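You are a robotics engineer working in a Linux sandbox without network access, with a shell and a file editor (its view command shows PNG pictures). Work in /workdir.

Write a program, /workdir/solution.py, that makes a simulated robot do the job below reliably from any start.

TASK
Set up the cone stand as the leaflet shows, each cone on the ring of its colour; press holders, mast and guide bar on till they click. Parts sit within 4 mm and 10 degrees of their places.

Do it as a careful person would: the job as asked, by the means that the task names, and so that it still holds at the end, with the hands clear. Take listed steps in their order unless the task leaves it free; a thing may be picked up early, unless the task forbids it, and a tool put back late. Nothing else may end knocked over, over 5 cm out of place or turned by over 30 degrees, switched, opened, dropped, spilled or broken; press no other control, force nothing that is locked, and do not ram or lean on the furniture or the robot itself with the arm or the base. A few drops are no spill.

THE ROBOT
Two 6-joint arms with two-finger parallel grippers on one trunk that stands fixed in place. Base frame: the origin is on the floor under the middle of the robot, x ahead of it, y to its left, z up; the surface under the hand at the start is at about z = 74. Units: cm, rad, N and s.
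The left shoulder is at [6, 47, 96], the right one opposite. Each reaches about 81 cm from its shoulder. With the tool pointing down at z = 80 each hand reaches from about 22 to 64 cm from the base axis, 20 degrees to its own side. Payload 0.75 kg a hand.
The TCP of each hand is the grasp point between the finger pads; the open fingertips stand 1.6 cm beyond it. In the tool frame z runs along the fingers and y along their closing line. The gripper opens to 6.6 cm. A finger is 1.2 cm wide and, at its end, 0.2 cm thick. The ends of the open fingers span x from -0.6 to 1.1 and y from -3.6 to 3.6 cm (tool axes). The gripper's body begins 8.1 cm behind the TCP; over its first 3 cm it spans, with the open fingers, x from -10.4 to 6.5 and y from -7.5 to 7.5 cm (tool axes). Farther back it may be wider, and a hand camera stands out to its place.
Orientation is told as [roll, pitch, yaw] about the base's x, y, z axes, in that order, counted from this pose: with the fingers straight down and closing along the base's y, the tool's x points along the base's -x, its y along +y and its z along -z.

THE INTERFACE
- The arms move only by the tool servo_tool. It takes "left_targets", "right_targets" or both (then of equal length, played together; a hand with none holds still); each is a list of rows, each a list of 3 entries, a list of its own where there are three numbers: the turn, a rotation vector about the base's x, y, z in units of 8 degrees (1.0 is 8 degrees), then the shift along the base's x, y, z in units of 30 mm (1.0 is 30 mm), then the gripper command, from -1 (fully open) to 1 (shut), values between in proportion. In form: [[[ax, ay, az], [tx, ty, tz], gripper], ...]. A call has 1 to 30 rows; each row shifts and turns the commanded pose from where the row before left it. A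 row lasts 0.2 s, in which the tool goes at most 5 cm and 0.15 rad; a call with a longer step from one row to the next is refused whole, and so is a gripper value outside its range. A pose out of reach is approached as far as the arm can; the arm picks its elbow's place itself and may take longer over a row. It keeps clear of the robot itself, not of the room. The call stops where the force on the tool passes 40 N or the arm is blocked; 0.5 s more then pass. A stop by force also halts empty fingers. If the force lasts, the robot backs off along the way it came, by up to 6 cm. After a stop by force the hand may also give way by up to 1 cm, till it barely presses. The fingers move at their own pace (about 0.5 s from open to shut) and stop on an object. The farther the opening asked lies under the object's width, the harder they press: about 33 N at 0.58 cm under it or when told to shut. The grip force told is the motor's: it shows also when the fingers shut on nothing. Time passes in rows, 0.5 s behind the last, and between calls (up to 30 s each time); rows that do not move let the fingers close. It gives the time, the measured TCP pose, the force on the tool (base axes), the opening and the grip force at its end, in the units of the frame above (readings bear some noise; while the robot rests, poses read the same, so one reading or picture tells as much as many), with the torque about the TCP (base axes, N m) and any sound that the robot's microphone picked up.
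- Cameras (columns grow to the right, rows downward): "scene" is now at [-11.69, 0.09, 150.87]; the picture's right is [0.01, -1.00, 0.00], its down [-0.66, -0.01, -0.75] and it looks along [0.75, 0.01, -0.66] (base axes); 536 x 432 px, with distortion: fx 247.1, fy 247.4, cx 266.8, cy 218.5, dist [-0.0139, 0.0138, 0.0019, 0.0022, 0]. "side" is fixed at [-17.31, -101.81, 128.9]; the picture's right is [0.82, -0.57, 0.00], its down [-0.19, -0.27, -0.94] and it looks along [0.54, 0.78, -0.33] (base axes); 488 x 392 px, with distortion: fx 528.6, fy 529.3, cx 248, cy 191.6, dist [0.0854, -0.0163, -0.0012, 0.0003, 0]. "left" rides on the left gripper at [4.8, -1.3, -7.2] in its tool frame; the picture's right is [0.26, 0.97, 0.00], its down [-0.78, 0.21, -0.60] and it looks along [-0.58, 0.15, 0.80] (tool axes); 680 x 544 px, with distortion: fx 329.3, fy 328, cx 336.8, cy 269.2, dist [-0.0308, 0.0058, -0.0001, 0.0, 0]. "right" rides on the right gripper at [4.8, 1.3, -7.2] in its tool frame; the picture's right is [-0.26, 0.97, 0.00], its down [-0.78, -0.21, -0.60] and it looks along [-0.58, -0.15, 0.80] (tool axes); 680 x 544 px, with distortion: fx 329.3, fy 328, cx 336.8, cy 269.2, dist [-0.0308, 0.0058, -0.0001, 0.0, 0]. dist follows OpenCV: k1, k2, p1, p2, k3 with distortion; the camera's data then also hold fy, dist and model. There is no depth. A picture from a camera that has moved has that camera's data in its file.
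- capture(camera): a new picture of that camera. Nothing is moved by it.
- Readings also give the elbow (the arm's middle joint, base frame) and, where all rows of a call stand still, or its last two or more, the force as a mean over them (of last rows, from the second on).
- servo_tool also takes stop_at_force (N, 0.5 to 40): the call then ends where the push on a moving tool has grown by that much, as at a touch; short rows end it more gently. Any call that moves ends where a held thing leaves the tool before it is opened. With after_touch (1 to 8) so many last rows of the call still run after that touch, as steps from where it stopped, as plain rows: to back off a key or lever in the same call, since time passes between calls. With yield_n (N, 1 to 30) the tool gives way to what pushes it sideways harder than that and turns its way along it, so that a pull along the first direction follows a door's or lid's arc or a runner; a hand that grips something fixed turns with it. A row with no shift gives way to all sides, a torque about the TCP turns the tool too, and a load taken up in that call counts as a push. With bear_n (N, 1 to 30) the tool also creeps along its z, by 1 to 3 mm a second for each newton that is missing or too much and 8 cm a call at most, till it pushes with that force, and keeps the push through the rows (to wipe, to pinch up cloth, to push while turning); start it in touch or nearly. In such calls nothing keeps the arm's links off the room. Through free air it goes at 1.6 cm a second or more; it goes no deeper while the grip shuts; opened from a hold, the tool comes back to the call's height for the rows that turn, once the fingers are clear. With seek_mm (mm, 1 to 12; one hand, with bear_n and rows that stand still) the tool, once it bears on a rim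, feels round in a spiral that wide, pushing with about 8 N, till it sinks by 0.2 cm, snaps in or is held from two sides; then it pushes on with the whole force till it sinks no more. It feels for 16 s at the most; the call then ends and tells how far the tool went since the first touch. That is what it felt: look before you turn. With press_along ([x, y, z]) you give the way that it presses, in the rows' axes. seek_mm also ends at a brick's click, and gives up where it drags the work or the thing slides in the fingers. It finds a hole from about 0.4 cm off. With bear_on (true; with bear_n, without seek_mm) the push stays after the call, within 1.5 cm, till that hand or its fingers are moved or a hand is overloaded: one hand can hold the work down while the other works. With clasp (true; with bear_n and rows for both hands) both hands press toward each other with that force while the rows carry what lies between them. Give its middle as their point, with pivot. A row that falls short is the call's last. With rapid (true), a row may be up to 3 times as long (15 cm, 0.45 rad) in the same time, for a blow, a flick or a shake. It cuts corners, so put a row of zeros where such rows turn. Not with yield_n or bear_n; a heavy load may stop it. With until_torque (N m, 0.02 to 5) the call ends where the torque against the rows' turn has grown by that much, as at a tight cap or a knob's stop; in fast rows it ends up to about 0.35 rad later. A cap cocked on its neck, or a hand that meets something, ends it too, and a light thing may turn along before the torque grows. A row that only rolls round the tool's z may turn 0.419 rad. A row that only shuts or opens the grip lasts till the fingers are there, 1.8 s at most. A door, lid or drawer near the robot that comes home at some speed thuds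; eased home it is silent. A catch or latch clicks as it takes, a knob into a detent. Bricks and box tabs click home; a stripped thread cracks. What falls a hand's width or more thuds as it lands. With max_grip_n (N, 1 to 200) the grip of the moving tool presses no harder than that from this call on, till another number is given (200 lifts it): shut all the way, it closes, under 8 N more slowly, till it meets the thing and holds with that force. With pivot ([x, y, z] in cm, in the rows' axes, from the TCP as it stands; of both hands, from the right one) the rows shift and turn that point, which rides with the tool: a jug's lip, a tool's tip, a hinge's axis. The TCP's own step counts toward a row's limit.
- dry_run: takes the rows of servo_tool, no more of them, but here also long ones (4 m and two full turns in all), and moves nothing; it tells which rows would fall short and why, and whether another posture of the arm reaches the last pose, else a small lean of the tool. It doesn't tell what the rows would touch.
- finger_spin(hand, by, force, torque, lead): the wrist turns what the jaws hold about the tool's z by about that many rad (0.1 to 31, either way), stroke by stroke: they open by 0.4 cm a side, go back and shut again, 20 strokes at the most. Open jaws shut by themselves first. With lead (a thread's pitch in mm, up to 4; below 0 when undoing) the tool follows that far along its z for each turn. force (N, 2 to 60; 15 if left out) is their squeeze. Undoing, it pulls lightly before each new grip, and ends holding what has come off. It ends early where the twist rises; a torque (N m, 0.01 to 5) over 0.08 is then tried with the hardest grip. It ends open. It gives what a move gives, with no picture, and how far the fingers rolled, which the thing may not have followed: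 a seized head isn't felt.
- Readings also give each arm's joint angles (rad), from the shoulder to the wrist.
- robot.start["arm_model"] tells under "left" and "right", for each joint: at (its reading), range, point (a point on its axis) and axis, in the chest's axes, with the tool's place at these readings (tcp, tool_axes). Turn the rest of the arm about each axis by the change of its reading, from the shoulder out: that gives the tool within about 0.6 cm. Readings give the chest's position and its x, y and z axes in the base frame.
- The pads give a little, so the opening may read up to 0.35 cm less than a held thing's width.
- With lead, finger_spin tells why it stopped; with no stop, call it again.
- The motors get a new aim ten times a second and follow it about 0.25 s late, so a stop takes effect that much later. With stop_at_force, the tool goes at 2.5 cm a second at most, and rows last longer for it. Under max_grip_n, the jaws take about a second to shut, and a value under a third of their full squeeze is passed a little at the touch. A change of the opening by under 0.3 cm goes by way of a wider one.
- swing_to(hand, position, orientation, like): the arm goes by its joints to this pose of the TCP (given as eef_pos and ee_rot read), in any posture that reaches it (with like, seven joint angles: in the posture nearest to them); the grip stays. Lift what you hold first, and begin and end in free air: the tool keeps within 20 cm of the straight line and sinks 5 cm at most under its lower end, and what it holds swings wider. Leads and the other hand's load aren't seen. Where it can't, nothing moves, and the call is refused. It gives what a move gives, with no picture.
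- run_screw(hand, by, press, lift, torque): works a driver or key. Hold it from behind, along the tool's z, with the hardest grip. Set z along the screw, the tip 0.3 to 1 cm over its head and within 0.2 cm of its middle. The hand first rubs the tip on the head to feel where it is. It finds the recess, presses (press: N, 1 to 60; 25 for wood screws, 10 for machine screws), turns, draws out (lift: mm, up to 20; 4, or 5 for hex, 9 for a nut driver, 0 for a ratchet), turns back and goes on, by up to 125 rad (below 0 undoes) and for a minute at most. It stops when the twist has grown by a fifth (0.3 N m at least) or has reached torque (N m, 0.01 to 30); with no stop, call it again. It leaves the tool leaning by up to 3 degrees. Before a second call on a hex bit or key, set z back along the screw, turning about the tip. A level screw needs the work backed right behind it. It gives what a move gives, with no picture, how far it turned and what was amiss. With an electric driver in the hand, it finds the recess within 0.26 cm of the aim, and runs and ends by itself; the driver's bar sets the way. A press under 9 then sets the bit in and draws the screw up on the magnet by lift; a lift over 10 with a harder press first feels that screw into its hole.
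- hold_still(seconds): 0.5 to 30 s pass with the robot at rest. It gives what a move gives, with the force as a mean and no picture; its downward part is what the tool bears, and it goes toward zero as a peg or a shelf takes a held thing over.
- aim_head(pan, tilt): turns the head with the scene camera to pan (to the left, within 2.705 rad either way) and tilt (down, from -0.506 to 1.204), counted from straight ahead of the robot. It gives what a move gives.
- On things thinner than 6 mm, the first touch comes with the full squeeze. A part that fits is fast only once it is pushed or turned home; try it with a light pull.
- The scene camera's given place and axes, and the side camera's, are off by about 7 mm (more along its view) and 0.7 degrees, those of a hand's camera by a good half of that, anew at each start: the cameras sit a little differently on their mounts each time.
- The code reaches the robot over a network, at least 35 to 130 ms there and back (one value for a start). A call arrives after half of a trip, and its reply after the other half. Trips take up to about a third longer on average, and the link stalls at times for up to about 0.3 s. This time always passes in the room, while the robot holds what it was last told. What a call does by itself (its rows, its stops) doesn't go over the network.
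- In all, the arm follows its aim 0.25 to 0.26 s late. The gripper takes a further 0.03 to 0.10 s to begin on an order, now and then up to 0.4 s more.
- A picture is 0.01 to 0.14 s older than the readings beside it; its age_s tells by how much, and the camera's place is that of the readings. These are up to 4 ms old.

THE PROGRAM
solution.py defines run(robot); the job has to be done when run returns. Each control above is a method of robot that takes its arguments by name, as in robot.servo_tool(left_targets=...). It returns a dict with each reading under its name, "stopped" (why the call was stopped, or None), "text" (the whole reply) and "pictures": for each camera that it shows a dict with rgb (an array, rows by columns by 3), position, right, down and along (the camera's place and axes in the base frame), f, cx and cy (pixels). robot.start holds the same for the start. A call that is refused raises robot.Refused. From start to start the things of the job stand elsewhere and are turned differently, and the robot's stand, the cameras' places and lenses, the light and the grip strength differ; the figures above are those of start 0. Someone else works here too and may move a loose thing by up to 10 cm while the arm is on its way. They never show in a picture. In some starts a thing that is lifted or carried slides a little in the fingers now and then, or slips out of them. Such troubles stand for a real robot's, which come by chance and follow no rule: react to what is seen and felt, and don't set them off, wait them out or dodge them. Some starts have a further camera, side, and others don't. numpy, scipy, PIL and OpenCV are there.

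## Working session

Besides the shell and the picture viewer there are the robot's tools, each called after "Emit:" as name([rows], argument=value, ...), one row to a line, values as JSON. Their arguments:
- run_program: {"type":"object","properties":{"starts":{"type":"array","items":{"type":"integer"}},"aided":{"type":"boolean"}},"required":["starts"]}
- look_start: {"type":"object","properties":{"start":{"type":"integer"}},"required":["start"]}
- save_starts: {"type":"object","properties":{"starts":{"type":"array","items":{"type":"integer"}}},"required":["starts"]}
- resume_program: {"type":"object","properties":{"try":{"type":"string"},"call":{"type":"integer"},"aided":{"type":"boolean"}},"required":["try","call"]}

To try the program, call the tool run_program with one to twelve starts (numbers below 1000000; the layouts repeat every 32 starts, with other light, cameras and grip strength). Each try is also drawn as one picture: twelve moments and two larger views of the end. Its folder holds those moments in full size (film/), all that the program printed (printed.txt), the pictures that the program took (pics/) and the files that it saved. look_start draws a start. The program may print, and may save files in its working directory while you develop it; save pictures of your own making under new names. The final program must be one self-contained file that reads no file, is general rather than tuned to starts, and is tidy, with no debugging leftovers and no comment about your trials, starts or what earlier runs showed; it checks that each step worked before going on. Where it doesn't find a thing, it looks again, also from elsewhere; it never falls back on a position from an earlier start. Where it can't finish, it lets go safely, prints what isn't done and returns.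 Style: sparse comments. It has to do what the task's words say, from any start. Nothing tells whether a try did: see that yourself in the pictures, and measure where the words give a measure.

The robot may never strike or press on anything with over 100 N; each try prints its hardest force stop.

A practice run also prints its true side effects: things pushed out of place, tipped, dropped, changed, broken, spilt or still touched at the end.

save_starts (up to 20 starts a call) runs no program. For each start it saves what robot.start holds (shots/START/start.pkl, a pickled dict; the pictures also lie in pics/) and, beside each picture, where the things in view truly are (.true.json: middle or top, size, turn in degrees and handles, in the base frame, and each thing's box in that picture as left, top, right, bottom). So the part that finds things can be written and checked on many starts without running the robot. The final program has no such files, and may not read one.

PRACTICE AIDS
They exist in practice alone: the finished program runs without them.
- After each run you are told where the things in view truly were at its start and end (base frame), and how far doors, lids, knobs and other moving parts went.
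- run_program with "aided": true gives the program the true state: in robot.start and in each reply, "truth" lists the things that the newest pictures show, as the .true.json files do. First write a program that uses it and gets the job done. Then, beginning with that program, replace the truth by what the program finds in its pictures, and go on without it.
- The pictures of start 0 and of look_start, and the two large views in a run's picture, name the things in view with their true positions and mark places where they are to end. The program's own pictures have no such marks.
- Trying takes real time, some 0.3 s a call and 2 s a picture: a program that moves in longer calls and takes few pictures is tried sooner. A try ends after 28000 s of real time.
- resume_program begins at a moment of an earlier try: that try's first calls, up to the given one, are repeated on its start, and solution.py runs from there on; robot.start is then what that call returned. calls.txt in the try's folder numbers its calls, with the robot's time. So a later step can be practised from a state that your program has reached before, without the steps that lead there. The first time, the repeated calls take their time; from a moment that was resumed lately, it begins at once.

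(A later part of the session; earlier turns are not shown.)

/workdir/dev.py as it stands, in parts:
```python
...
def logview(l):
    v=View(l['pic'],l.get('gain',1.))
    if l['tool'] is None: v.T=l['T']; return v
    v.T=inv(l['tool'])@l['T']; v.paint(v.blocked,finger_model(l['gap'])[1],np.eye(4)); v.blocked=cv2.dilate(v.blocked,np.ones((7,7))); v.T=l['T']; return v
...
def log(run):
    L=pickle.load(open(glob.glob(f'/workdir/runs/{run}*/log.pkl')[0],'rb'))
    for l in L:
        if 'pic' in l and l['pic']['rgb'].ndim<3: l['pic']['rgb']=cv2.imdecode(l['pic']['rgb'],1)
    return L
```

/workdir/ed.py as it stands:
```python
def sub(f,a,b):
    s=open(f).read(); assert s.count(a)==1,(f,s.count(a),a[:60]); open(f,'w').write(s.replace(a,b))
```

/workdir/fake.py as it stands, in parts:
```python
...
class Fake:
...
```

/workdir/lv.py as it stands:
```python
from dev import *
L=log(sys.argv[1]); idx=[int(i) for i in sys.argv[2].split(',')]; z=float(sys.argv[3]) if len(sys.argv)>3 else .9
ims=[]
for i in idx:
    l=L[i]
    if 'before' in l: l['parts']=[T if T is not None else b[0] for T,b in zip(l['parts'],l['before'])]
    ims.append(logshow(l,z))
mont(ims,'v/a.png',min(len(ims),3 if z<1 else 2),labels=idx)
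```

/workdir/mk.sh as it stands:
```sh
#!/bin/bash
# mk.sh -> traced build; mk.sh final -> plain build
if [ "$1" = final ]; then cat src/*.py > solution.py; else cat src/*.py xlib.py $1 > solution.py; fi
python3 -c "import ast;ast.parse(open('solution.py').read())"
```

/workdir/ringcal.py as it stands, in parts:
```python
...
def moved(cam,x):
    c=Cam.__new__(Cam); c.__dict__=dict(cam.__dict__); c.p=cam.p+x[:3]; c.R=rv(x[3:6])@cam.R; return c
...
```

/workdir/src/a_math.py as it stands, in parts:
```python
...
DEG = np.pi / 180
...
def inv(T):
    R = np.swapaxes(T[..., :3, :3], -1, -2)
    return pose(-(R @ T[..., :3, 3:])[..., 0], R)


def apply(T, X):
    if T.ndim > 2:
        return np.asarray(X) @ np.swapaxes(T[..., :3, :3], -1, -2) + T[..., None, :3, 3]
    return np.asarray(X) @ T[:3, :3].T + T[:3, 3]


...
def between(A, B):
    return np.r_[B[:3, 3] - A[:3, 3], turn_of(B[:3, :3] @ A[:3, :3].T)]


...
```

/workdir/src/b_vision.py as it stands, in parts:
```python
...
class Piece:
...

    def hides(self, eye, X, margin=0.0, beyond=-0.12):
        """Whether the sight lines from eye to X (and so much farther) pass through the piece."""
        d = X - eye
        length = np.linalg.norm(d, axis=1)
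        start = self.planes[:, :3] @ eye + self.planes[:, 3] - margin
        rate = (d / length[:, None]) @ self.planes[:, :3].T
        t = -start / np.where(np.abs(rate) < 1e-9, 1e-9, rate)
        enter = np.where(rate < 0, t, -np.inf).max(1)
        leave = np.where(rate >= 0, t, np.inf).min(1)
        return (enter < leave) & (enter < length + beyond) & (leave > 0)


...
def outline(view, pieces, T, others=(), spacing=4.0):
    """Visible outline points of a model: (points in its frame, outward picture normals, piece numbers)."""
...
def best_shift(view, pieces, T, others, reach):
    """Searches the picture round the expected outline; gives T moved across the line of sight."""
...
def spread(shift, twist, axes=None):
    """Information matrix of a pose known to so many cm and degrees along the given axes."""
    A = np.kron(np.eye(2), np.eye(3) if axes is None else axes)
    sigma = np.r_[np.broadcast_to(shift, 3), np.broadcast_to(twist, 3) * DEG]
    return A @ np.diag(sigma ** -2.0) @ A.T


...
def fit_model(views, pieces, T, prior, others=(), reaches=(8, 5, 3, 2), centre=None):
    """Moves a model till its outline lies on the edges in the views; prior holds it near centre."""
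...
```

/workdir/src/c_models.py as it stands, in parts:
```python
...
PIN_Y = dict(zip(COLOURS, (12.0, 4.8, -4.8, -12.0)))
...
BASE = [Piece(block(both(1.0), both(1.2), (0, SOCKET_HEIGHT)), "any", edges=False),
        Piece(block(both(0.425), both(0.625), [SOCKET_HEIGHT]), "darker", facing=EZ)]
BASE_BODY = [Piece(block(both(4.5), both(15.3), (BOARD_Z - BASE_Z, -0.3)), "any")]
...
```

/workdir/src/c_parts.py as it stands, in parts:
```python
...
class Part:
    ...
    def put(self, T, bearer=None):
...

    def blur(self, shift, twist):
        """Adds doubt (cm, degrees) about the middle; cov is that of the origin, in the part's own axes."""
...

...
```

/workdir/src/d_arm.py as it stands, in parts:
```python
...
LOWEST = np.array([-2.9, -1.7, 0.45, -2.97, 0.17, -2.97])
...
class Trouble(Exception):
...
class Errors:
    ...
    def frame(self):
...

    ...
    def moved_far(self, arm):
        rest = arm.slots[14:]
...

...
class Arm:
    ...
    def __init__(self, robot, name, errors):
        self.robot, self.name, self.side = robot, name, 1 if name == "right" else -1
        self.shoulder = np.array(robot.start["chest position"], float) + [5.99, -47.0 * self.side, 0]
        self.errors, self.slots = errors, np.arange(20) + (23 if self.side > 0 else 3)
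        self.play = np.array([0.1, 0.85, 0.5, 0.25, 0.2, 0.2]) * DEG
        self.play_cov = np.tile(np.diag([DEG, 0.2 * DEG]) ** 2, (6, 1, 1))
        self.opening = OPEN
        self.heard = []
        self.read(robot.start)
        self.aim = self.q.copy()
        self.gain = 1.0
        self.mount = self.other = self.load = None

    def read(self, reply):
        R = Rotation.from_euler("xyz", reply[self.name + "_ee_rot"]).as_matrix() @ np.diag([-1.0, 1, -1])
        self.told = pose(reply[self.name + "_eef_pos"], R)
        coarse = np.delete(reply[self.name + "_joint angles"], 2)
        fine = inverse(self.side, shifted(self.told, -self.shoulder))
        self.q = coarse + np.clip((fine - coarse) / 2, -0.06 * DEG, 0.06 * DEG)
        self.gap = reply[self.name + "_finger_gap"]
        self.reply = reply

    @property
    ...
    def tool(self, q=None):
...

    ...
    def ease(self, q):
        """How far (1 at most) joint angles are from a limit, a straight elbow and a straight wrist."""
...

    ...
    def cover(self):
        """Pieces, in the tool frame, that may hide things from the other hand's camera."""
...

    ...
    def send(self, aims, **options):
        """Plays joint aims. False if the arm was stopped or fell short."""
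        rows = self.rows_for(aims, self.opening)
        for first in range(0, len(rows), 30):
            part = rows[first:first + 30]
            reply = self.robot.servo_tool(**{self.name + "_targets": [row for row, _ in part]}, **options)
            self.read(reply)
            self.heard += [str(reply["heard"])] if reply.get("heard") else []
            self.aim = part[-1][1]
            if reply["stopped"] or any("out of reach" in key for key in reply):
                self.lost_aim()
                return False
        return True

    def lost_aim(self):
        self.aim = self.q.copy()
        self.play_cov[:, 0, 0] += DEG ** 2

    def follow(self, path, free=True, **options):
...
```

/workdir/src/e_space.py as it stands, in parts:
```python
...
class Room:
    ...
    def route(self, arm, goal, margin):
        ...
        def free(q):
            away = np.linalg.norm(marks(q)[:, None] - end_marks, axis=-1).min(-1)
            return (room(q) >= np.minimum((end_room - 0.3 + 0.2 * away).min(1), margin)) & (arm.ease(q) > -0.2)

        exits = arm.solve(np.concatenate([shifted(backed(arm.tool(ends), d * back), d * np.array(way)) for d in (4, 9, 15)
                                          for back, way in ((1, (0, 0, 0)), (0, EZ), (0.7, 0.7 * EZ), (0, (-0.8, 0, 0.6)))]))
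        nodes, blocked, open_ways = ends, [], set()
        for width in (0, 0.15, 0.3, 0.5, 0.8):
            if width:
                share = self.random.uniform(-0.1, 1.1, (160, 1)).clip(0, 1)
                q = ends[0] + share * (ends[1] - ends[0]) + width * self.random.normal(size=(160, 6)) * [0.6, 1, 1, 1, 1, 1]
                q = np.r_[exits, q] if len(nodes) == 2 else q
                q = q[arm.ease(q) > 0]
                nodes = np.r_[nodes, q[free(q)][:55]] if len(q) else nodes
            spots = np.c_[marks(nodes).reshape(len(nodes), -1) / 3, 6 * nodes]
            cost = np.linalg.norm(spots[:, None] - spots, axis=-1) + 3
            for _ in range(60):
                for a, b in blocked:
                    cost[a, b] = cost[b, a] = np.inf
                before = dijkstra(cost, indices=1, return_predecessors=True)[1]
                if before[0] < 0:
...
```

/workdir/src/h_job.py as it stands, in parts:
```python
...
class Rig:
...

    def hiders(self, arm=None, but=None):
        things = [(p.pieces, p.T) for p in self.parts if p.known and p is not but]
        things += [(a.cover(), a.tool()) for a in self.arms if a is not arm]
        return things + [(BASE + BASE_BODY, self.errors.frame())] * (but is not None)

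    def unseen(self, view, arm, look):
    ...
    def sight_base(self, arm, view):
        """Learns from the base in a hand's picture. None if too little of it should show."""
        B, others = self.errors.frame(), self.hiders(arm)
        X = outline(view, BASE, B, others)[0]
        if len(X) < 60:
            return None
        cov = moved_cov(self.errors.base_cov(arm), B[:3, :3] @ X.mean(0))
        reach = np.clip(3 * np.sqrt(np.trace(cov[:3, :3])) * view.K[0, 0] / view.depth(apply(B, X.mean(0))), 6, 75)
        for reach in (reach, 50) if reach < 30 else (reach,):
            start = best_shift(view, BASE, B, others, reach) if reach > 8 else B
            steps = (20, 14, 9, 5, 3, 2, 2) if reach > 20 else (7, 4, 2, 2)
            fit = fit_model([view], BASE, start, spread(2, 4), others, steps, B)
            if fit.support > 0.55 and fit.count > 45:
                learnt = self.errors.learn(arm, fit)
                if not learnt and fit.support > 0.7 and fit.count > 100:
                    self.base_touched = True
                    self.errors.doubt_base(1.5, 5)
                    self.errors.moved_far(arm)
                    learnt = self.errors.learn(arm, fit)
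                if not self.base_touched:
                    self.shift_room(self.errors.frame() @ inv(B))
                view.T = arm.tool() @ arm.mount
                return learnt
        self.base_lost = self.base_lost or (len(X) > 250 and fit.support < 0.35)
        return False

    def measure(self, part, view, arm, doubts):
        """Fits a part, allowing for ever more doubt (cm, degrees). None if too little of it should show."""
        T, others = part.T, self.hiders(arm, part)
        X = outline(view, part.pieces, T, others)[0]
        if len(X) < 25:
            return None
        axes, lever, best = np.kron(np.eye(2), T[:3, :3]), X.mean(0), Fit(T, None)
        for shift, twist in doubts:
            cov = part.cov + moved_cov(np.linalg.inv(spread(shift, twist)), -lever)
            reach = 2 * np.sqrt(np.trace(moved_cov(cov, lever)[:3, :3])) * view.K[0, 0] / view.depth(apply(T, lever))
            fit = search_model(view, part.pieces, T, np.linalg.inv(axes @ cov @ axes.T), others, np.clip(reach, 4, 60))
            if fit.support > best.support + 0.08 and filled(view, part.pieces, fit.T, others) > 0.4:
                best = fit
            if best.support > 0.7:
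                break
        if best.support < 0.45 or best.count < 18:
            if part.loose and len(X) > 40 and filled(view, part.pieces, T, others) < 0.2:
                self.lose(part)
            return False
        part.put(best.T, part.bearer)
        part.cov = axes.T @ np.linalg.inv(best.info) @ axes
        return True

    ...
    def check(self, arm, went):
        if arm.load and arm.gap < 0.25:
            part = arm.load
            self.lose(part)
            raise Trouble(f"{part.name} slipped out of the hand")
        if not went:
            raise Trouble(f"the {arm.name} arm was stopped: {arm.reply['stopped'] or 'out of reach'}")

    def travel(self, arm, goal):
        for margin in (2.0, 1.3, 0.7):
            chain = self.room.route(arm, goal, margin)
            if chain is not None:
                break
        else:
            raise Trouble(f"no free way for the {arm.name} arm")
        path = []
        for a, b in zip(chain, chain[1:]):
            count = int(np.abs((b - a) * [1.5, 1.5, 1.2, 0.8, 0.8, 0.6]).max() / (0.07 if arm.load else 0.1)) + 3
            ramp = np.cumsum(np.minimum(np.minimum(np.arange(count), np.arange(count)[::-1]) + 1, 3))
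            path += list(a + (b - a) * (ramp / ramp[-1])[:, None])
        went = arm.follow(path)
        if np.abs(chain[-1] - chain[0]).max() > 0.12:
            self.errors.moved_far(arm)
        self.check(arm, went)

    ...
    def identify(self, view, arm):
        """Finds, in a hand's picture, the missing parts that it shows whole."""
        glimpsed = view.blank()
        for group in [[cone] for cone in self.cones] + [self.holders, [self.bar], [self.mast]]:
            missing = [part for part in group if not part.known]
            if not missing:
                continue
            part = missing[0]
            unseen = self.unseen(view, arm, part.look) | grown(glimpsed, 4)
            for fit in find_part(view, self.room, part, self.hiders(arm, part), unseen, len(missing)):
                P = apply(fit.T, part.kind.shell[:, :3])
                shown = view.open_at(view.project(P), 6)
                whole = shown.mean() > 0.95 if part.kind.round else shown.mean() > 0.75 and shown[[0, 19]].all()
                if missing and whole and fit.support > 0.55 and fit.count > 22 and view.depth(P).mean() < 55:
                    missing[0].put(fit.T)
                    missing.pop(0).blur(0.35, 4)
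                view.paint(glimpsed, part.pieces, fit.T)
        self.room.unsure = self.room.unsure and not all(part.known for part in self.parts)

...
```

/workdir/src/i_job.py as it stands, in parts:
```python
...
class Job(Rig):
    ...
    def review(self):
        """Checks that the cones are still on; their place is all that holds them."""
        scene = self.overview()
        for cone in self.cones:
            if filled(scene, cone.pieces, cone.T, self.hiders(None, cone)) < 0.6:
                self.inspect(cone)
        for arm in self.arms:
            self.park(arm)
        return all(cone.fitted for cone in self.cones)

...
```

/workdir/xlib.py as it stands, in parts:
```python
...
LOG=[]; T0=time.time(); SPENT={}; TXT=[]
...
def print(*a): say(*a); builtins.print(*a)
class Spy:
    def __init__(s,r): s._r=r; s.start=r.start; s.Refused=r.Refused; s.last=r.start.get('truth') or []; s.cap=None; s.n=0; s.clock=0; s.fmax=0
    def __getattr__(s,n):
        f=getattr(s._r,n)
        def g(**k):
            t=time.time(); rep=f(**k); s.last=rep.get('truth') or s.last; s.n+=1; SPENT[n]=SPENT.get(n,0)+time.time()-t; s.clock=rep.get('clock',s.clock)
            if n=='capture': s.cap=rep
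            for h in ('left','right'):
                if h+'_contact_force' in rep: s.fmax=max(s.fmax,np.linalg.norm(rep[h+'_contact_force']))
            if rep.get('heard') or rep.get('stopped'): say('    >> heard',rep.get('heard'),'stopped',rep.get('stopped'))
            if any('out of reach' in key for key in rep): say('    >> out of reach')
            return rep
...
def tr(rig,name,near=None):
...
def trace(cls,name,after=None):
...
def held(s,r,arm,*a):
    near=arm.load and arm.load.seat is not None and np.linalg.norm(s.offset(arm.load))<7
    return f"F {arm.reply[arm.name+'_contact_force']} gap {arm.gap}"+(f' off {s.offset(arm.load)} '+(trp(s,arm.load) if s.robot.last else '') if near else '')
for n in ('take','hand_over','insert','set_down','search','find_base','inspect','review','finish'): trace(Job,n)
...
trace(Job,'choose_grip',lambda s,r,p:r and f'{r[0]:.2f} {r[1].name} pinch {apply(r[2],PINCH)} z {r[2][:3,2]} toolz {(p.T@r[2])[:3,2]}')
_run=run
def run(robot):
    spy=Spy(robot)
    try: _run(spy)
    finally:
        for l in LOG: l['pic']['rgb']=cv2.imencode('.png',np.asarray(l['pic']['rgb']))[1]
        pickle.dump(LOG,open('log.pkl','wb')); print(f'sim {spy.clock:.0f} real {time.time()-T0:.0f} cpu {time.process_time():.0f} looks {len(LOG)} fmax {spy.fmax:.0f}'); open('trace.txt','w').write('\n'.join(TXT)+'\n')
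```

```bash
cd /workdir && cat > /tmp/e.py <<'E'
from ed import sub
sub('src/b_vision.py','''    def hides(self, eye, X''','''    def moved(self, T, trust):
        other = copy.copy(self)
        other.points, other.weight = apply(T, self.points), trust * self.weight
        if self.facing is None:
            other.planes = self.planes @ inv(T)
        else:
            other.facing = T[:3, :3] @ self.facing
        return other

    def hides(self, eye, X''')
f='src/h_job.py'
sub(f,'''    def hiders(self, arm=None, but=None):
        things = [(p.pieces, p.T) for p in self.parts if p.known and p is not but]
        things += [(a.cover(), a.tool()) for a in self.arms if a is not arm]
        return things + [(BASE + BASE_BODY, self.errors.frame())] * (but is not None)
''','''    def hiders(self, arm, parts):
        return [(p.pieces, p.T) for p in parts if p.known] + [(a.cover(), a.tool()) for a in self.arms if a is not arm]

    def around(self, part, arm=None):
        """The models that may hide some of a part from that arm's camera."""
        return self.hiders(arm, [p for p in self.parts if p is not part]) + [(BASE + BASE_BODY, self.errors.frame())]

    def stand(self):
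        """The base and what is fitted to it, as one model."""
        return BASE + [piece.moved(p.local, 0.15) for p in self.holders + self.cones if p.fitted
                       for piece in p.pieces if piece.look != "grey"]
''')
sub(f,'''        B, others = self.errors.frame(), self.hiders(arm)
        X = outline(view, BASE, B, others)[0]
''','''        B, model = self.errors.frame(), self.stand()
        others = self.hiders(arm, [p for p in self.parts if not (p.fitted and p.kind.round)])
        X = outline(view, model, B, others)[0]
''')
sub(f,'best_shift(view, BASE, B, others, reach)','best_shift(view, model, B, others, reach)')
sub(f,'fit_model([view], BASE, start, spread(2, 4)','fit_model([view], model, start, spread(2, 4)')
sub(f,'T, others = part.T, self.hiders(arm, part)','T, others = part.T, self.around(part, arm)')
sub(f,'part, self.hiders(arm, part), unseen','part, self.around(part, arm), unseen')
sub('src/i_job.py','self.hiders(None, cone)','self.around(cone)')
E
python3 /tmp/e.py; cat > rep.py <<'E'
# replays logged looks
from fake import *
def rig_at(L,i,n=0,prev=True):
    l=L[i]; j=Job(Fake(n)); s=L[i-1] if prev else l
    j.errors.x=s['x'].copy(); j.errors.cov=s['cov'].copy(); j.room.board=l['board']; j.room.leaflet=l['leaflet']; j.base_touched=True
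    for a,(q,gap,T,m) in zip(j.arms,l['arms']): a.q=q; a.gap=gap; a.mount=m
    arm=getattr(j,l['cam']); 
    if prev and np.abs(arm.q-s['arms'][arm.side>0][0]).max()>.12: j.errors.moved_far(arm)
    for p,T in zip(j.parts,l['parts']):
        if T is None: continue
        loc=inv(l['B'])@T; p.put(T); p.blur(.2,2)
        if p.kind.round and abs(loc[0,3])<.3 and abs(loc[2,3])<.5 and min(abs(loc[1,3]-y) for y in PIN_Y.values())<.3 and loc[2,2]>.9999: p.bearer=j.errors; p.local=loc; p.fitted=True
    v=logview(l); v.T=arm.tool()@arm.mount
    return j,arm,v
E
cat > t25.py <<'E'
from rep import *
import dev
L=log('017'); _f=dev.fit_model; F=[]
def fm(*a): f=_f(*a); F.append(f); return f
dev.fit_model=fm
for i in list(range(17,19))+[24,25,28,29]+list(range(32,64)):
    if L[i]['tool'] is None: continue
    s=f'{i} '
    for old in (1,0):
        j,arm,v=rig_at(L,i); F.clear(); W=arm.tool()
        if old:
            for p in j.parts: p.fitted=False
        t0=time.time(); r=j.sight_base(arm,v); m=between(W,arm.tool())
        s+=f"| {r} {' '.join(f'{f.support:.2f}/{f.count}' for f in F)} {np.linalg.norm(m[:3]):.2f} {np.degrees(np.linalg.norm(m[3:])):.1f} {time.time()-t0:.1f}s".ljust(48)
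    print(s)
E
python3 t25.py 2>&1 | tail -45
```

```text
17 | True 0.99/325 0.08 0.0 0.2s                   | True 0.99/358 0.08 0.0 0.2s                   
18 | True 0.94/332 0.03 0.1 0.1s                   | True 0.94/357 0.03 0.1 0.1s                   
24 | True 0.97/321 0.04 0.0 0.1s                   | True 0.94/417 0.04 0.0 0.2s                   
25 | True 0.89/263 0.15 0.3 0.1s                   | True 0.88/317 0.15 0.3 0.1s                   
28 | True 1.00/188 0.01 0.1 0.1s                   | True 0.93/231 0.01 0.1 0.1s                   
29 | True 1.00/188 0.03 0.1 0.1s                   | True 0.93/216 0.03 0.2 0.1s                   
32 | None  0.00 0.0 0.0s                           | True 0.94/120 0.02 0.0 0.1s                   
33 | True 0.93/269 0.14 0.6 0.1s                   | True 0.91/499 0.14 0.6 0.2s                   
34 | True 0.92/270 0.05 0.1 0.1s                   | True 0.91/481 0.05 0.1 0.1s                   
35 | None  0.00 0.0 0.0s                           | True 0.91/271 0.06 0.1 0.1s                   
36 | None  0.00 0.0 0.0s                           | True 0.83/124 0.05 0.1 0.1s                   
37 | None  0.00 0.0 0.0s                           | None  0.00 0.0 0.0s                           
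38 | None  0.00 0.0 0.0s                           | True 0.95/106 0.02 0.1 0.1s                   
39 | True 0.85/250 0.05 0.2 0.1s                   | True 0.85/504 0.05 0.2 0.2s                   
40 | True 0.86/251 0.06 0.1 0.1s                   | True 0.86/480 0.06 0.1 0.1s                   
41 | True 0.81/54 0.09 0.1 0.1s                    | True 0.79/262 0.08 0.1 0.1s                   
42 | None  0.00 0.0 0.0s                           | None  0.00 0.0 0.0s                           
43 | None  0.00 0.0 0.0s                           | None  0.00 0.0 0.0s                           
44 | None  0.00 0.0 0.0s                           | None  0.00 0.0 0.0s                           
45 | None  0.00 0.0 0.0s                           | True 0.84/183 0.16 0.2 0.1s                   
46 | None  0.00 0.0 0.0s                           | True 0.83/135 0.14 0.1 0.1s                   
47 | None  0.00 0.0 0.0s                           | True 0.80/67 0.05 0.1 0.1s                    
48 | True 0.80/208 0.06 0.2 0.1s                   | True 0.73/438 0.07 0.2 0.1s                   
49 | True 0.79/208 0.02 0.1 0.1s                   | True 0.72/417 0.03 0.1 0.1s                   
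50 | True 0.99/88 0.09 0.1 0.1s                    | True 0.76/330 0.10 0.1 0.1s                   
51 | None  0.00 0.0 0.0s                           | None  0.00 0.0 0.0s                           
52 | None  0.00 0.0 0.0s                           | None  0.00 0.0 0.0s                           
53 | None  0.00 0.0 0.0s                           | True 0.80/148 0.06 0.0 0.1s                   
54 | True 0.90/184 0.09 0.2 0.1s                   | True 0.82/382 0.08 0.2 0.1s                   
55 | True 0.97/148 0.23 0.4 0.1s                   | True 0.85/281 0.23 0.4 0.1s                   
56 | True 0.91/79 0.13 0.2 0.1s                    | True 0.70/259 0.12 0.4 0.1s                   
57 | True 0.99/106 0.08 0.2 0.1s                   | True 0.81/236 0.08 0.3 0.1s                   
58 | True 0.91/157 0.11 0.2 0.1s                   | True 0.60/338 0.10 0.3 0.2s                   
59 | True 0.85/124 0.08 0.1 0.1s                   | True 0.79/183 0.08 0.1 0.1s                   
60 | True 0.99/140 0.30 0.6 0.1s                   | True 0.96/204 0.31 0.6 0.1s                   
61 | True 0.96/89 0.11 0.0 0.1s                    | True 0.60/218 0.12 0.2 0.1s                   
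62 | True 0.75/85 0.74 1.5 0.1s                    | False 0.70/261 0.00 0.0 0.1s                  
63 | False 0.73/85 0.00 0.0 0.1s                   | False 0.55/205 0.00 0.0 0.1s                  
```

```bash
cd /workdir && cat > /tmp/e.py <<'E'
from ed import sub
f='src/d_arm.py'
sub(f,'''            self.read(reply)
            self.heard += [str(reply["heard"])] if reply.get("heard") else []
            self.aim = part[-1][1]
            if reply["stopped"] or any("out of reach" in key for key in reply):
                self.lost_aim()
                return False
        return True

    def lost_aim(self):
        self.aim = self.q.copy()
        self.play_cov[:, 0, 0] += DEG ** 2
''','''            self.hear(reply)
            self.aim = part[-1][1]
            self.stopped = reply["stopped"]
            if self.stopped or any("out of reach" in key for key in reply):
                self.hear(self.robot.hold_still(seconds=1.5))
                self.aim = self.q.copy()
                self.play_cov[:, 0, 0] += DEG ** 2
                return False
        return True

    def hear(self, reply):
        self.read(reply)
        self.other.read(reply)
        self.heard += [str(reply["heard"])] if reply.get("heard") else []
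''')
sub(f,'''        self.gap = reply[self.name + "_finger_gap"]
        self.reply = reply
''','''        self.gap = reply[self.name + "_finger_gap"]
''')
sub(f,'self.mount = self.other = self.load = None','self.mount = self.other = self.load = self.stopped = None')
f='src/e_space.py'
sub(f,'''            return (room(q) >= np.minimum((end_room - 0.3 + 0.2 * away).min(1), margin)) & (arm.ease(q) > -0.2)''','''            return room(q) >= np.minimum((end_room - 0.3 + 0.2 * away).min(1), margin)''')
sub(f,'''q = q[arm.ease(q) > 0]''','''q = q[(arm.ease(q) > 0) & (q[:, 2] > LOWEST[2] + 0.1 * margin)]''')
f='src/h_job.py'
sub(f,'''{arm.reply['stopped'] or 'out of reach'}''','''{arm.stopped or 'out of reach'}''')
sub(f,'''    def travel(self, arm, goal):
        for margin''','''    def travel(self, arm, goal, tries=2):
        if arm.ease(goal) < -0.3:
            raise Trouble(f"the {arm.name} arm can't reach")
        for margin''')
sub(f,'''            self.errors.moved_far(arm)
        self.check(arm, went)''','''            self.errors.moved_far(arm)
        if not (went or arm.stopped) and tries:
            return self.travel(arm, goal, tries - 1)
        self.check(arm, went)''')
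sub('xlib.py','''f"F {arm.reply[arm.name+'_contact_force']} gap''','''f"F {s.robot.F[arm.name]} gap''')
sub('xlib.py','''if h+'_contact_force' in rep: s.fmax''','''if h+'_contact_force' in rep: s.F[h]=rep[h+'_contact_force']; s.fmax''')
sub('xlib.py','s.fmax=0\n','s.fmax=0; s.F={}\n')
E
python3 /tmp/e.py; grep -n "reply" src/*.py | head -20; python3 fake.py 0,14,25 2>&1 | tail -3 | cut -c1-220
```

```text
src/d_arm.py:122:    def read(self, reply):
src/d_arm.py:123:        R = Rotation.from_euler("xyz", reply[self.name + "_ee_rot"]).as_matrix() @ np.diag([-1.0, 1, -1])
src/d_arm.py:124:        self.told = pose(reply[self.name + "_eef_pos"], R)
src/d_arm.py:125:        coarse = np.delete(reply[self.name + "_joint angles"], 2)
src/d_arm.py:128:        self.gap = reply[self.name + "_finger_gap"]
src/d_arm.py:188:            reply = self.robot.servo_tool(**{self.name + "_targets": [row for row, _ in part]}, **options)
src/d_arm.py:189:            self.hear(reply)
src/d_arm.py:191:            self.stopped = reply["stopped"]
src/d_arm.py:192:            if self.stopped or any("out of reach" in key for key in reply):
src/d_arm.py:199:    def hear(self, reply):
src/d_arm.py:200:        self.read(reply)
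src/d_arm.py:201:        self.other.read(reply)
src/d_arm.py:202:        self.heard += [str(reply["heard"])] if reply.get("heard") else []
0 [58.   0.5] OK   hol:L5.4 hol:R5.2 hol:L5.2 hol:R5.1 red:R5.4 gre:L5.2 blu:L3.1 HAND yel:R2.9 HAND mas:R3.5 gui:L2.0 HAND | (0.3, 'take left the guide bar') sim 487 cpu 14
14 [58.   5.5] OK   hol:L5.4 hol:L5.4 hol:R5.0 hol:R4.4 blu:L4.9 gre:L5.4 red:R4.6 yel:L5.2 mas:L2.2 gui:L1.7 HAND | (0.28, 'take left the guide bar') sim 448 cpu 22
25 [53.   0.5] OK   hol:L5.4 hol:R5.4 hol:L5.4 hol:R5.4 blu:L4.9 gre:L5.4 red:R5.3 yel:L4.9 mas:R4.5 gui:L2.8 | (0.31, 'take left the guide bar') sim 411 cpu 11
```

```bash
cd /workdir && cat > /tmp/e.py <<'E'
from ed import sub
sub('xlib.py','''_run=run
''','''STATES=[]; _step=Job.step; AK=('aim','play','play_cov','opening','gain','mount'); PK=('local','cov','seat','fitted','mishaps'); JK=('head_error','head_gain','base_touched','base_lost')
def step(j):
    ix=lambda p:None if p is None else j.parts.index(p); B=[None,j.left,j.right,j.errors]
    STATES.append(copy.deepcopy(dict(call=j.robot.n,x=j.errors.x,cov=j.errors.cov,arms=[({k:getattr(a,k) for k in AK},ix(a.load)) for a in j.arms],parts=[({k:getattr(p,k) for k in PK},B.index(p.bearer)) for p in j.parts],
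        room=(j.room.board,j.room.leaflet,j.room.unsure),job={k:getattr(j,k) for k in JK},current=ix(j.current),offered=[ix(p) for p in j.offered])))
    return _step(j)
Job.step=step
def restore(j,s):
    px=lambda i:None if i is None else j.parts[i]; B=[None,j.left,j.right,j.errors]
    j.errors.x,j.errors.cov=s['x'],s['cov']; j.room.board,j.room.leaflet,j.room.unsure=s['room']; vars(j).update(s['job']); j.current=px(s['current']); j.offered={px(i) for i in s['offered']}
    for a,(d,l) in zip(j.arms,s['arms']): vars(a).update(d); a.load=px(l)
    for p,(d,b) in zip(j.parts,s['parts']): vars(p).update(d); p.bearer=B[b]
RESUME=None
_init=Job.__init__
def init(j,robot):
    _init(j,robot)
    if RESUME:
        restore(j,pickle.loads(RESUME)); j.calibrate=lambda arm:None; robot.n=pickle.loads(RESUME)['call']
Job.__init__=init
_run=run
''')
sub('xlib.py',"pickle.dump(LOG,open('log.pkl','wb'));","pickle.dump(LOG,open('log.pkl','wb')); pickle.dump(STATES,open('states.pkl','wb'));")
E
python3 /tmp/e.py; cat > res.py <<'E'
# res.py RUN CALL: traced build that resumes from the step at that call
import pickle,sys,glob,os
S=pickle.load(open(glob.glob(f'runs/{sys.argv[1]}*/states.pkl')[0],'rb'))
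if len(sys.argv)<3: print([s['call'] for s in S]); sys.exit()
s=[s for s in S if s['call']==int(sys.argv[2])][0]
os.system('./mk.sh'); open('solution.py','a').write(f'\nRESUME={pickle.dumps(s)!r}\n')
E
cat > tr.sh <<'E'
#!/bin/bash
# tr.sh RUN from-pattern : compact trace
cut -c1-220 runs/$1*/trace.txt | sed 's/ base \[.*//' | awk -v p="$2" 'f||p==""||index($0,p){f=1;print}' 
E
chmod +x tr.sh; ./mk.sh
```

```text
(no output)
```

Emit:
run_program(starts=[0], aided=true)

```text
start 0: the program ran to its end; ended at 1386 s after 665 calls; force stops 0; side effects: ts bar is still touched; picture: runs/019_start0/film.png
truly, at the start (base frame, cm): overlock cone middle [43.2, -35.3, 79.3], turned 91.0 degrees; overlock cone middle [52.7, 30.9, 80.6], turned -54.0 degrees; overlock cone middle [54.6, -34.8, 79.3], turned 179.0 degrees; overlock cone middle [40.7, 39.7, 76.3], turned -165.0 degrees; cone holder middle [64.0, 32.7, 77.0], turned -106.0 degrees; cone holder middle [41.8, 21.5, 77.4], turned 23.0 degrees; cone holder middle [42.5, -24.0, 77.4], turned -57.0 degrees; cone holder middle [65.0, -27.4, 77.4], turned -111.0 degrees; stand mast middle [47.5, 0.6, 76.6], turned -116.0 degrees; guide bar middle [41.7, 0.5, 76.3], turned -90.0 degrees; cone stand board middle [52.5, 0.5, 75.3], turned -90.0 degrees; stand base middle [58.0, 0.5, 78.3], turned -90.0 degrees
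truly, at the end (base frame, cm): overlock cone middle [57.8, 12.7, 83.2], turned 95.0 degrees; overlock cone middle [57.8, 5.4, 83.1], turned -4.0 degrees; overlock cone middle [57.8, -4.1, 83.1], turned 148.0 degrees; overlock cone middle [57.7, -11.4, 83.1], turned 173.0 degrees; cone holder middle [57.8, 12.6, 79.7], turned 179.0 degrees; cone holder middle [57.8, 5.4, 79.6], turned -110.0 degrees; cone holder middle [57.8, -4.2, 79.6], turned 96.0 degrees; cone holder middle [57.8, -11.4, 79.6], turned -97.0 degrees; stand mast middle [57.8, 0.6, 90.3], turned 88.0 degrees; guide bar middle [59.5, -0.6, 107.2], turned -91.0 degrees; stand base middle [57.8, 0.6, 78.3], turned -90.0 degrees; cone stand board middle [52.5, 0.5, 75.3], turned -90.0 degrees; cone stand leaflet middle [83.3, 1.8, 87.3], turned -90.0 degrees
Trouble: the right arm can't reach
Trouble: the guide bar didn't click
Trouble: the guide bar didn't click
Trouble: the guide bar didn't find its seat
Trouble: the guide bar didn't find its seat
Trouble: the guide bar didn't find its seat
Trouble: the guide bar didn't find its seat
Trouble: the guide bar didn't click
Trouble: no place to put the guide bar down
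Trouble: no place to put the guide bar down
Trouble: no place to put the guide bar down
Not fitted: the guide bar
sim 1386 real 2380 cpu 122 looks 186 fmax 29
```

Emit:
run_program(starts=[14], aided=true)

```text
start 14: the program ran to its end; ended at 1233 s after 644 calls; force stops 0; side effects: ts bar is still touched; picture: runs/020_start14/film.png
truly, at the start (base frame, cm): overlock cone middle [55.9, -14.7, 80.6], turned 90.0 degrees; overlock cone middle [52.8, 39.8, 79.3], turned 28.0 degrees; overlock cone middle [40.6, -12.4, 80.6], turned -147.0 degrees; overlock cone middle [43.6, 27.1, 80.6], turned 68.0 degrees; cone holder middle [37.7, 38.4, 76.8], turned -35.0 degrees; cone holder middle [55.8, 25.1, 77.4], turned 177.0 degrees; cone holder middle [35.7, -20.6, 76.8], turned -70.0 degrees; cone holder middle [47.3, -28.0, 76.1], turned 34.0 degrees; stand mast middle [47.5, 5.6, 76.6], turned -110.0 degrees; guide bar middle [37.7, 6.5, 76.1], turned -90.0 degrees; cone stand board middle [52.5, 5.5, 75.3], turned -90.0 degrees; stand base middle [58.0, 5.5, 78.3], turned -90.0 degrees
truly, at the end (base frame, cm): overlock cone middle [57.7, 17.6, 83.1], turned 123.0 degrees; overlock cone middle [57.9, 10.4, 83.1], turned 103.0 degrees; overlock cone middle [57.8, 0.9, 83.1], turned -86.0 degrees; overlock cone middle [57.8, -6.4, 83.2], turned 121.0 degrees; cone holder middle [57.8, 10.3, 79.6], turned 114.0 degrees; cone holder middle [57.8, 17.5, 79.6], turned -166.0 degrees; cone holder middle [57.9, 0.7, 79.6], turned -174.0 degrees; cone holder middle [57.9, -6.5, 79.7], turned 110.0 degrees; stand mast middle [57.9, 5.5, 90.3], turned -90.0 degrees; guide bar middle [58.3, 6.4, 105.0], turned -92.0 degrees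; stand base middle [57.9, 5.5, 78.3], turned -90.0 degrees; cone stand board middle [52.5, 5.5, 75.3], turned -90.0 degrees; cone stand leaflet middle [84.1, 5.0, 87.3], turned -83.0 degrees
Trouble: the right arm can't reach
Trouble: the guide bar didn't find its seat
Trouble: the guide bar didn't find its seat
Trouble: the guide bar didn't find its seat
Trouble: the guide bar didn't find its seat
Trouble: the guide bar didn't find its seat
Trouble: the guide bar didn't find its seat
Trouble: the guide bar didn't find its seat
Trouble: no place to put the guide bar down
Trouble: no place to put the guide bar down
Trouble: no place to put the guide bar down
Not fitted: the guide bar
sim 1232 real 2362 cpu 113 looks 202 fmax 17
```

```bash
cd /workdir && ./tr.sh 019 'choose_grip the mast' | head -95 | cut -c1-190
```

```text
    choose_grip the mast: 2.65 right pinch [ 0.  0. 19.] z [-0.   -0.97 -0.26] toolz [-0.02  0.23 -0.97]
[246 t542 r786] take right the mast
  look 60 right base True 0.05 0.1 mas+0.97 gui+0.64 0.4s
        mas true [47.5, 0.6, 76.6] tilt 90/89 err [ 0.95 -0.3  -0.17]
    slide right: F [-1.7, -1.5, -0.2] gap 3.36
    slide right: F [3.0, 1.6, -0.4] gap 3.36
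    slide right: F [3.6, 3.5, -2.2] gap 0.9
  look 61 right base True 0.08 0.5 mas+0.94 gui+0.70 0.4s
        mas true [47.4, 0.3, 80.0] tilt 89/89 err [ 0.99 -0.39 -0.17]
[254 t559 r809] insert right the mast
    >> out of reach
  look 62 right base None 0.0 0.0 mas+0.81 0.2s
        mas true [58.0, 0.8, 97.0] tilt 1/2 err [ 0.88 -0.58  0.03]
  look 63 left base True 0.18 0.3 mas+0.84 0.3s
        mas true [58.1, 0.7, 96.8] tilt 1/2 err [ 0.69 -0.52  0.07]
    slide right: F [7.6, 4.6, 0.6] gap 0.88 off [-1.05 -0.42 -0.66] true [58.0, 0.6, 91.1] tilt 1/3 err [ 0.2  -0.75 -1.47]
    centre right the mast: F [2.9, 0.5, -2.2] gap 0.88 off [-0.71 -0.73  1.62] true [58.6, 1.2, 91.8] tilt 5/7 err [ 0.44 -0.74  0.02]
    slide right: F [-6.2, -2.6, -1.1] gap 0.88 off [0.22 0.69 2.91] true [58.2, 1.1, 93.2] tilt 4/2 err [ 0.54 -0.75  0.  ]
  look 64 left base True 0.04 0.1 mas+0.79 0.5s
        mas true [58.1, 1.0, 93.1] tilt 4/3 err [ 0.71 -0.44  0.08]
    slide right: F [2.5, 1.3, 0.3] gap 0.88 off [0.67 1.82 5.85] true [58.3, 1.4, 96.0] tilt 6/5 err [ 0.72 -0.51  0.09]
  look 65 left base True 0.01 0.0 mas+0.84 0.3s
        mas true [58.3, 1.4, 96.0] tilt 6/7 err [ 0.76 -0.51  0.03]
    slide right: F [-4.3, -3.9, -0.3] gap 0.88 off [0.41 0.53 4.51] true [58.2, 0.8, 94.8] tilt 1/2 err [ 0.77 -0.45 -0.  ]
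    centre right the mast: F [-2.0, -1.2, -1.2] gap 0.88 off [0.05 0.1  2.81] true [57.8, 0.1, 93.1] tilt 3/3 err [ 0.74 -0.44 -0.01]
    slide right: F [4.3, 2.5, 2.5] gap 0.88 off [0.23 0.35 2.15] true [58.1, 0.8, 92.5] tilt 2/1 err [ 0.87 -0.53 -0.06]
  look 66 left base True 0.0 0.0 mas+0.90 0.3s
        mas true [58.1, 0.8, 92.5] tilt 2/1 err [ 0.92 -0.51 -0.01]
    slide right: F [4.0, 2.4, 0.0] gap 0.88 off [0.63 0.76 4.35] true [58.3, 1.0, 94.6] tilt 2/2 err [ 0.87 -0.5   0.04]
  look 67 left base True 0.0 0.0 mas+0.82 0.3s
        mas true [58.3, 1.0, 94.6] tilt 2/2 err [ 0.87 -0.5   0.04]
    slide right: F [-3.3, -1.5, -1.2] gap 0.88 off [-0.04 -0.11  2.58] true [57.9, 0.5, 92.9] tilt 2/0 err [ 0.85 -0.45 -0.02]
    centre right the mast: F [-3.3, -1.5, -1.2] gap 0.88 off [-0.04 -0.11  2.58] true [57.9, 0.5, 92.9] tilt 2/0 err [ 0.85 -0.45 -0.02]
    slide right: F [-4.1, -2.2, -1.4] gap 0.88 off [0.04 0.01 1.16] true [58.0, 0.6, 91.5] tilt 1/0 err [ 0.8  -0.47 -0.04]
  look 68 left base True 0.0 0.0 mas+0.92 0.4s
        mas true [58.0, 0.6, 91.6] tilt 1/0 err [ 0.88 -0.49 -0.04]
    >> heard snap stopped None
    slide right: F [-6.2, -3.2, -5.4] gap 0.88 off [-0.04 -0.15  0.12] true [57.8, 0.6, 90.3] tilt 0/1 err [ 0.78 -0.56  0.12]
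    press right the mast: F [-6.2, -3.2, -5.4] gap 0.88 off [-0.04 -0.15  0.12] true [57.8, 0.6, 90.3] tilt 0/1 err [ 0.78 -0.56  0.12]
    slide right: F [-4.3, -2.6, 0.0] gap 2.99
    choose_grip the guide bar: 2.29 left pinch [0.  0.  1.1] z [ 0.   -0.5  -0.87] toolz [ 0.04 -0.49 -0.87]
[284 t625 r928] take left the guide bar
  look 69 left base True 0.06 0.1 gui+0.88 0.3s
        gui true [41.7, 0.5, 76.3] tilt 0/1 err [ 0.89 -0.43  0.08]
    slide left: F [0.8, -0.1, -0.7] gap 3.56
    slide left: F [2.0, -2.3, -2.5] gap 3.56
    slide left: F [2.6, -2.5, -1.6] gap 1.49
  look 70 left base None 0.0 0.0 gui+0.96 0.1s
        gui true [42.0, 0.7, 80.8] tilt 1/3 err [ 0.88 -0.42 -0.01]
[292 t641 r950] hand_over left the guide bar
  look 71 left base True 0.05 0.0 gui+0.79 0.2s
        gui true [42.0, -7.0, 91.4] tilt 5/7 err [ 0.9  -0.38  0.07]
[295 t653 r968] take right the guide bar
  look 72 right base True 0.08 0.2 gui+0.76 0.4s
        gui true [42.0, -7.0, 91.5] tilt 5/4 err [ 0.91 -0.16 -0.08]
    slide right: F [2.0, 1.1, -2.4] gap 3.59
    slide right: F [3.4, 1.4, -2.9] gap 3.59
    slide left: F [0.5, -1.6, -1.5] gap 3.6
  look 73 right base True 0.04 0.1 gui+0.80 0.2s
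        gui true [41.9, -7.0, 91.6] tilt 5/3 err [ 0.9  -0.29 -0.02]
[305 t672 r997] insert right the guide bar
  look 74 right base None 0.0 0.0 mas+0.50 gui+0.78 0.6s
        mas true [57.8, 0.6, 90.3] tilt 0/0 err [ 0.89 -1.5  -0.26]
        gui true [57.9, 0.9, 105.3] tilt 2/1 err [ 1.11 -0.46  0.01]
  look 75 left base True 0.18 0.1 mas+0.57 gui+0.79 0.7s
        mas true [57.8, 0.6, 90.3] tilt 0/0 err [ 0.3  -1.26  0.  ]
        gui true [57.9, 0.9, 105.2] tilt 3/2 err [ 0.79 -0.49  0.02]
    slide right: F [-1.4, -0.7, -0.4] gap 0.7 off [-0.09 -0.2   1.02] true [57.2, -0.4, 103.8] tilt 4/1 err [ 0.81 -0.46 -0.03]
    centre right the guide bar: F [0.5, 1.9, -0.6] gap 0.7 off [ 0.02 -0.01  1.51] true [57.3, -0.2, 104.3] tilt 4/1 err [ 0.83 -0.47 -0.04]
    slide right: F [-0.7, -0.6, 3.7] gap 0.7 off [-0.03 -0.1   0.86] true [57.3, -0.3, 103.7] tilt 4/2 err [ 0.76 -0.49 -0.09]
  look 76 left base True 0.03 0.1 mas+0.61 gui+0.86 0.6s
        mas true [57.8, 0.6, 90.3] tilt 0/0 err [ 0.22 -1.15  0.  ]
        gui true [57.3, -0.3, 103.7] tilt 4/3 err [ 0.79 -0.5  -0.06]
    slide right: F [2.5, 3.1, -0.8] gap 0.69 off [ 0.15 -0.04  1.78] true [57.3, -0.2, 104.6] tilt 4/3 err [ 0.85 -0.44 -0.08]
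  look 77 left base True 0.02 0.1 mas+0.58 gui+0.78 0.7s
        mas true [57.8, 0.6, 90.3] tilt 0/0 err [ 0.19 -1.17 -0.  ]
        gui true [57.3, -0.2, 104.6] tilt 4/3 err [ 0.75 -0.38 -0.02]
    slide right: F [-0.1, 0.9, -0.9] gap 0.69 off [-0.04  0.06  1.07] true [57.3, -0.1, 103.8] tilt 6/1 err [ 0.66 -0.42  0.02]
    centre right the guide bar: F [1.5, 0.9, -0.6] gap 0.69 off [-0.03 -0.02  1.37] true [57.3, -0.2, 104.1] tilt 6/1 err [ 0.67 -0.39  0.02]
    slide right: F [-2.6, -2.6, 2.7] gap 0.69 off [-0.03 -0.08  0.99] true [57.2, -0.3, 103.7] tilt 6/1 err [ 0.76 -0.38  0.04]
  look 78 left base True 0.01 0.0 mas+0.65 gui+0.88 0.6s
        mas true [57.8, 0.6, 90.3] tilt 0/0 err [ 0.22 -1.21 -0.  ]
        gui true [57.2, -0.3, 103.7] tilt 6/2 err [ 0.71 -0.42  0.03]
    slide right: F [2.0, 1.6, -1.4] gap 0.69 off [-0.05  0.02  2.12] true [57.3, -0.2, 104.8] tilt 6/2 err [ 0.64 -0.43  0.07]
  look 79 left base True 0.01 0.0 mas+0.61 gui+0.74 0.7s
        mas true [57.8, 0.6, 90.3] tilt 0/0 err [ 0.21 -1.23 -0.  ]
        gui true [57.3, -0.2, 104.8] tilt 6/2 err [ 0.64 -0.43  0.06]
    slide right: F [0.5, 1.1, -0.8] gap 0.69 off [-0.08  0.12  1.61] true [57.3, -0.1, 104.3] tilt 7/0 err [ 0.6  -0.42  0.06]
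    centre right the guide bar: F [-0.1, -0.9, -1.8] gap 0.69 off [-0.01 -0.09  1.29] true [57.3, -0.3, 104.0] tilt 7/0 err [ 0.67 -0.43  0.04]
    slide right: F [-1.0, -0.1, 3.3] gap 0.69 off [-0.04 -0.06  0.95] true [57.3, -0.3, 103.8] tilt 7/1 err [ 0.64 -0.42 -0.1 ]
  look 80 left base True 0.01 0.0 mas+0.59 gui+0.86 0.6s
        mas true [57.8, 0.6, 90.3] tilt 0/0 err [ 0.26 -1.17 -0.  ]
        gui true [57.3, -0.3, 103.8] tilt 7/2 err [ 0.67 -0.37 -0.04]
    slide right: F [0.3, 1.2, -1.8] gap 0.69 off [-0.1  -0.01  2.08] true [57.2, -0.2, 104.7] tilt 7/2 err [ 0.73 -0.42  0.13]
  look 81 left base True 0.01 0.0 mas+0.59 gui+0.75 0.7s
```

```bash
cd /workdir && python3 lv.py 019 74,75,76,63 1 2>&1 | tail -3; for r in 019 020; do ./tr.sh $r | grep -B7 -A3 "can't reach" | cut -c1-170; done
```

```text
  look 86 left base True 0.0 0.0 mas+0.62 gui+0.72 0.7s
        mas true [57.8, 0.6, 90.3] tilt 0/0 err [ 0.28 -1.21 -0.  ]
        gui true [57.3, 0.0, 103.9] tilt 14/5 err [ 0.69 -0.5   0.  ]
    slide right: F [1.1, 0.5, -1.3] gap 0.71 off [0.01 0.11 1.89] true [57.4, -0.1, 104.5] tilt 14/4 err [ 0.62 -0.45  0.13]
  look 87 left base True 0.0 0.0 mas+0.57 gui+0.70 0.9s
        mas true [57.8, 0.6, 90.3] tilt 0/0 err [ 0.25 -1.21 -0.  ]
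        gui true [57.4, -0.1, 104.5] tilt 15/11 err [ 0.53 -0.45  0.06]
Trouble: the right arm can't reach
  look 88 right base True 0.17 0.2 gui+0.77 0.5s
        gui true [57.4, -0.1, 104.5] tilt 15/8 err [ 0.6  -0.45  0.23]
[348 t755 r1179] hand_over right the guide bar
  look 81 left base True 0.0 0.0 mas+0.64 gui+0.93 0.6s
        mas true [57.9, 5.6, 90.3] tilt 0/0 err [-1.01 -2.13  0.27]
        gui true [58.3, 6.3, 103.7] tilt 11/2 err [-0.34 -1.35  0.02]
    slide right: F [3.0, 3.8, -1.0] gap 0.73 off [1.16 1.52 1.61] true [58.4, 6.4, 104.3] tilt 11/2 err [-0.39 -1.38  0.06]
  look 82 left base True 0.0 0.0 mas+0.60 gui+0.84 0.6s
        mas true [57.9, 5.6, 90.3] tilt 0/0 err [ 0.24 -0.6  -0.07]
        gui true [58.4, 6.4, 104.3] tilt 11/2 err [-0.39 -1.39  0.05]
Trouble: the right arm can't reach
    >> out of reach
  look 83 right base None 0.0 0.0 gui+0.85 0.3s
        gui true [58.5, 6.4, 105.7] tilt 10/3 err [ 0.25 -1.31 -0.26]
```

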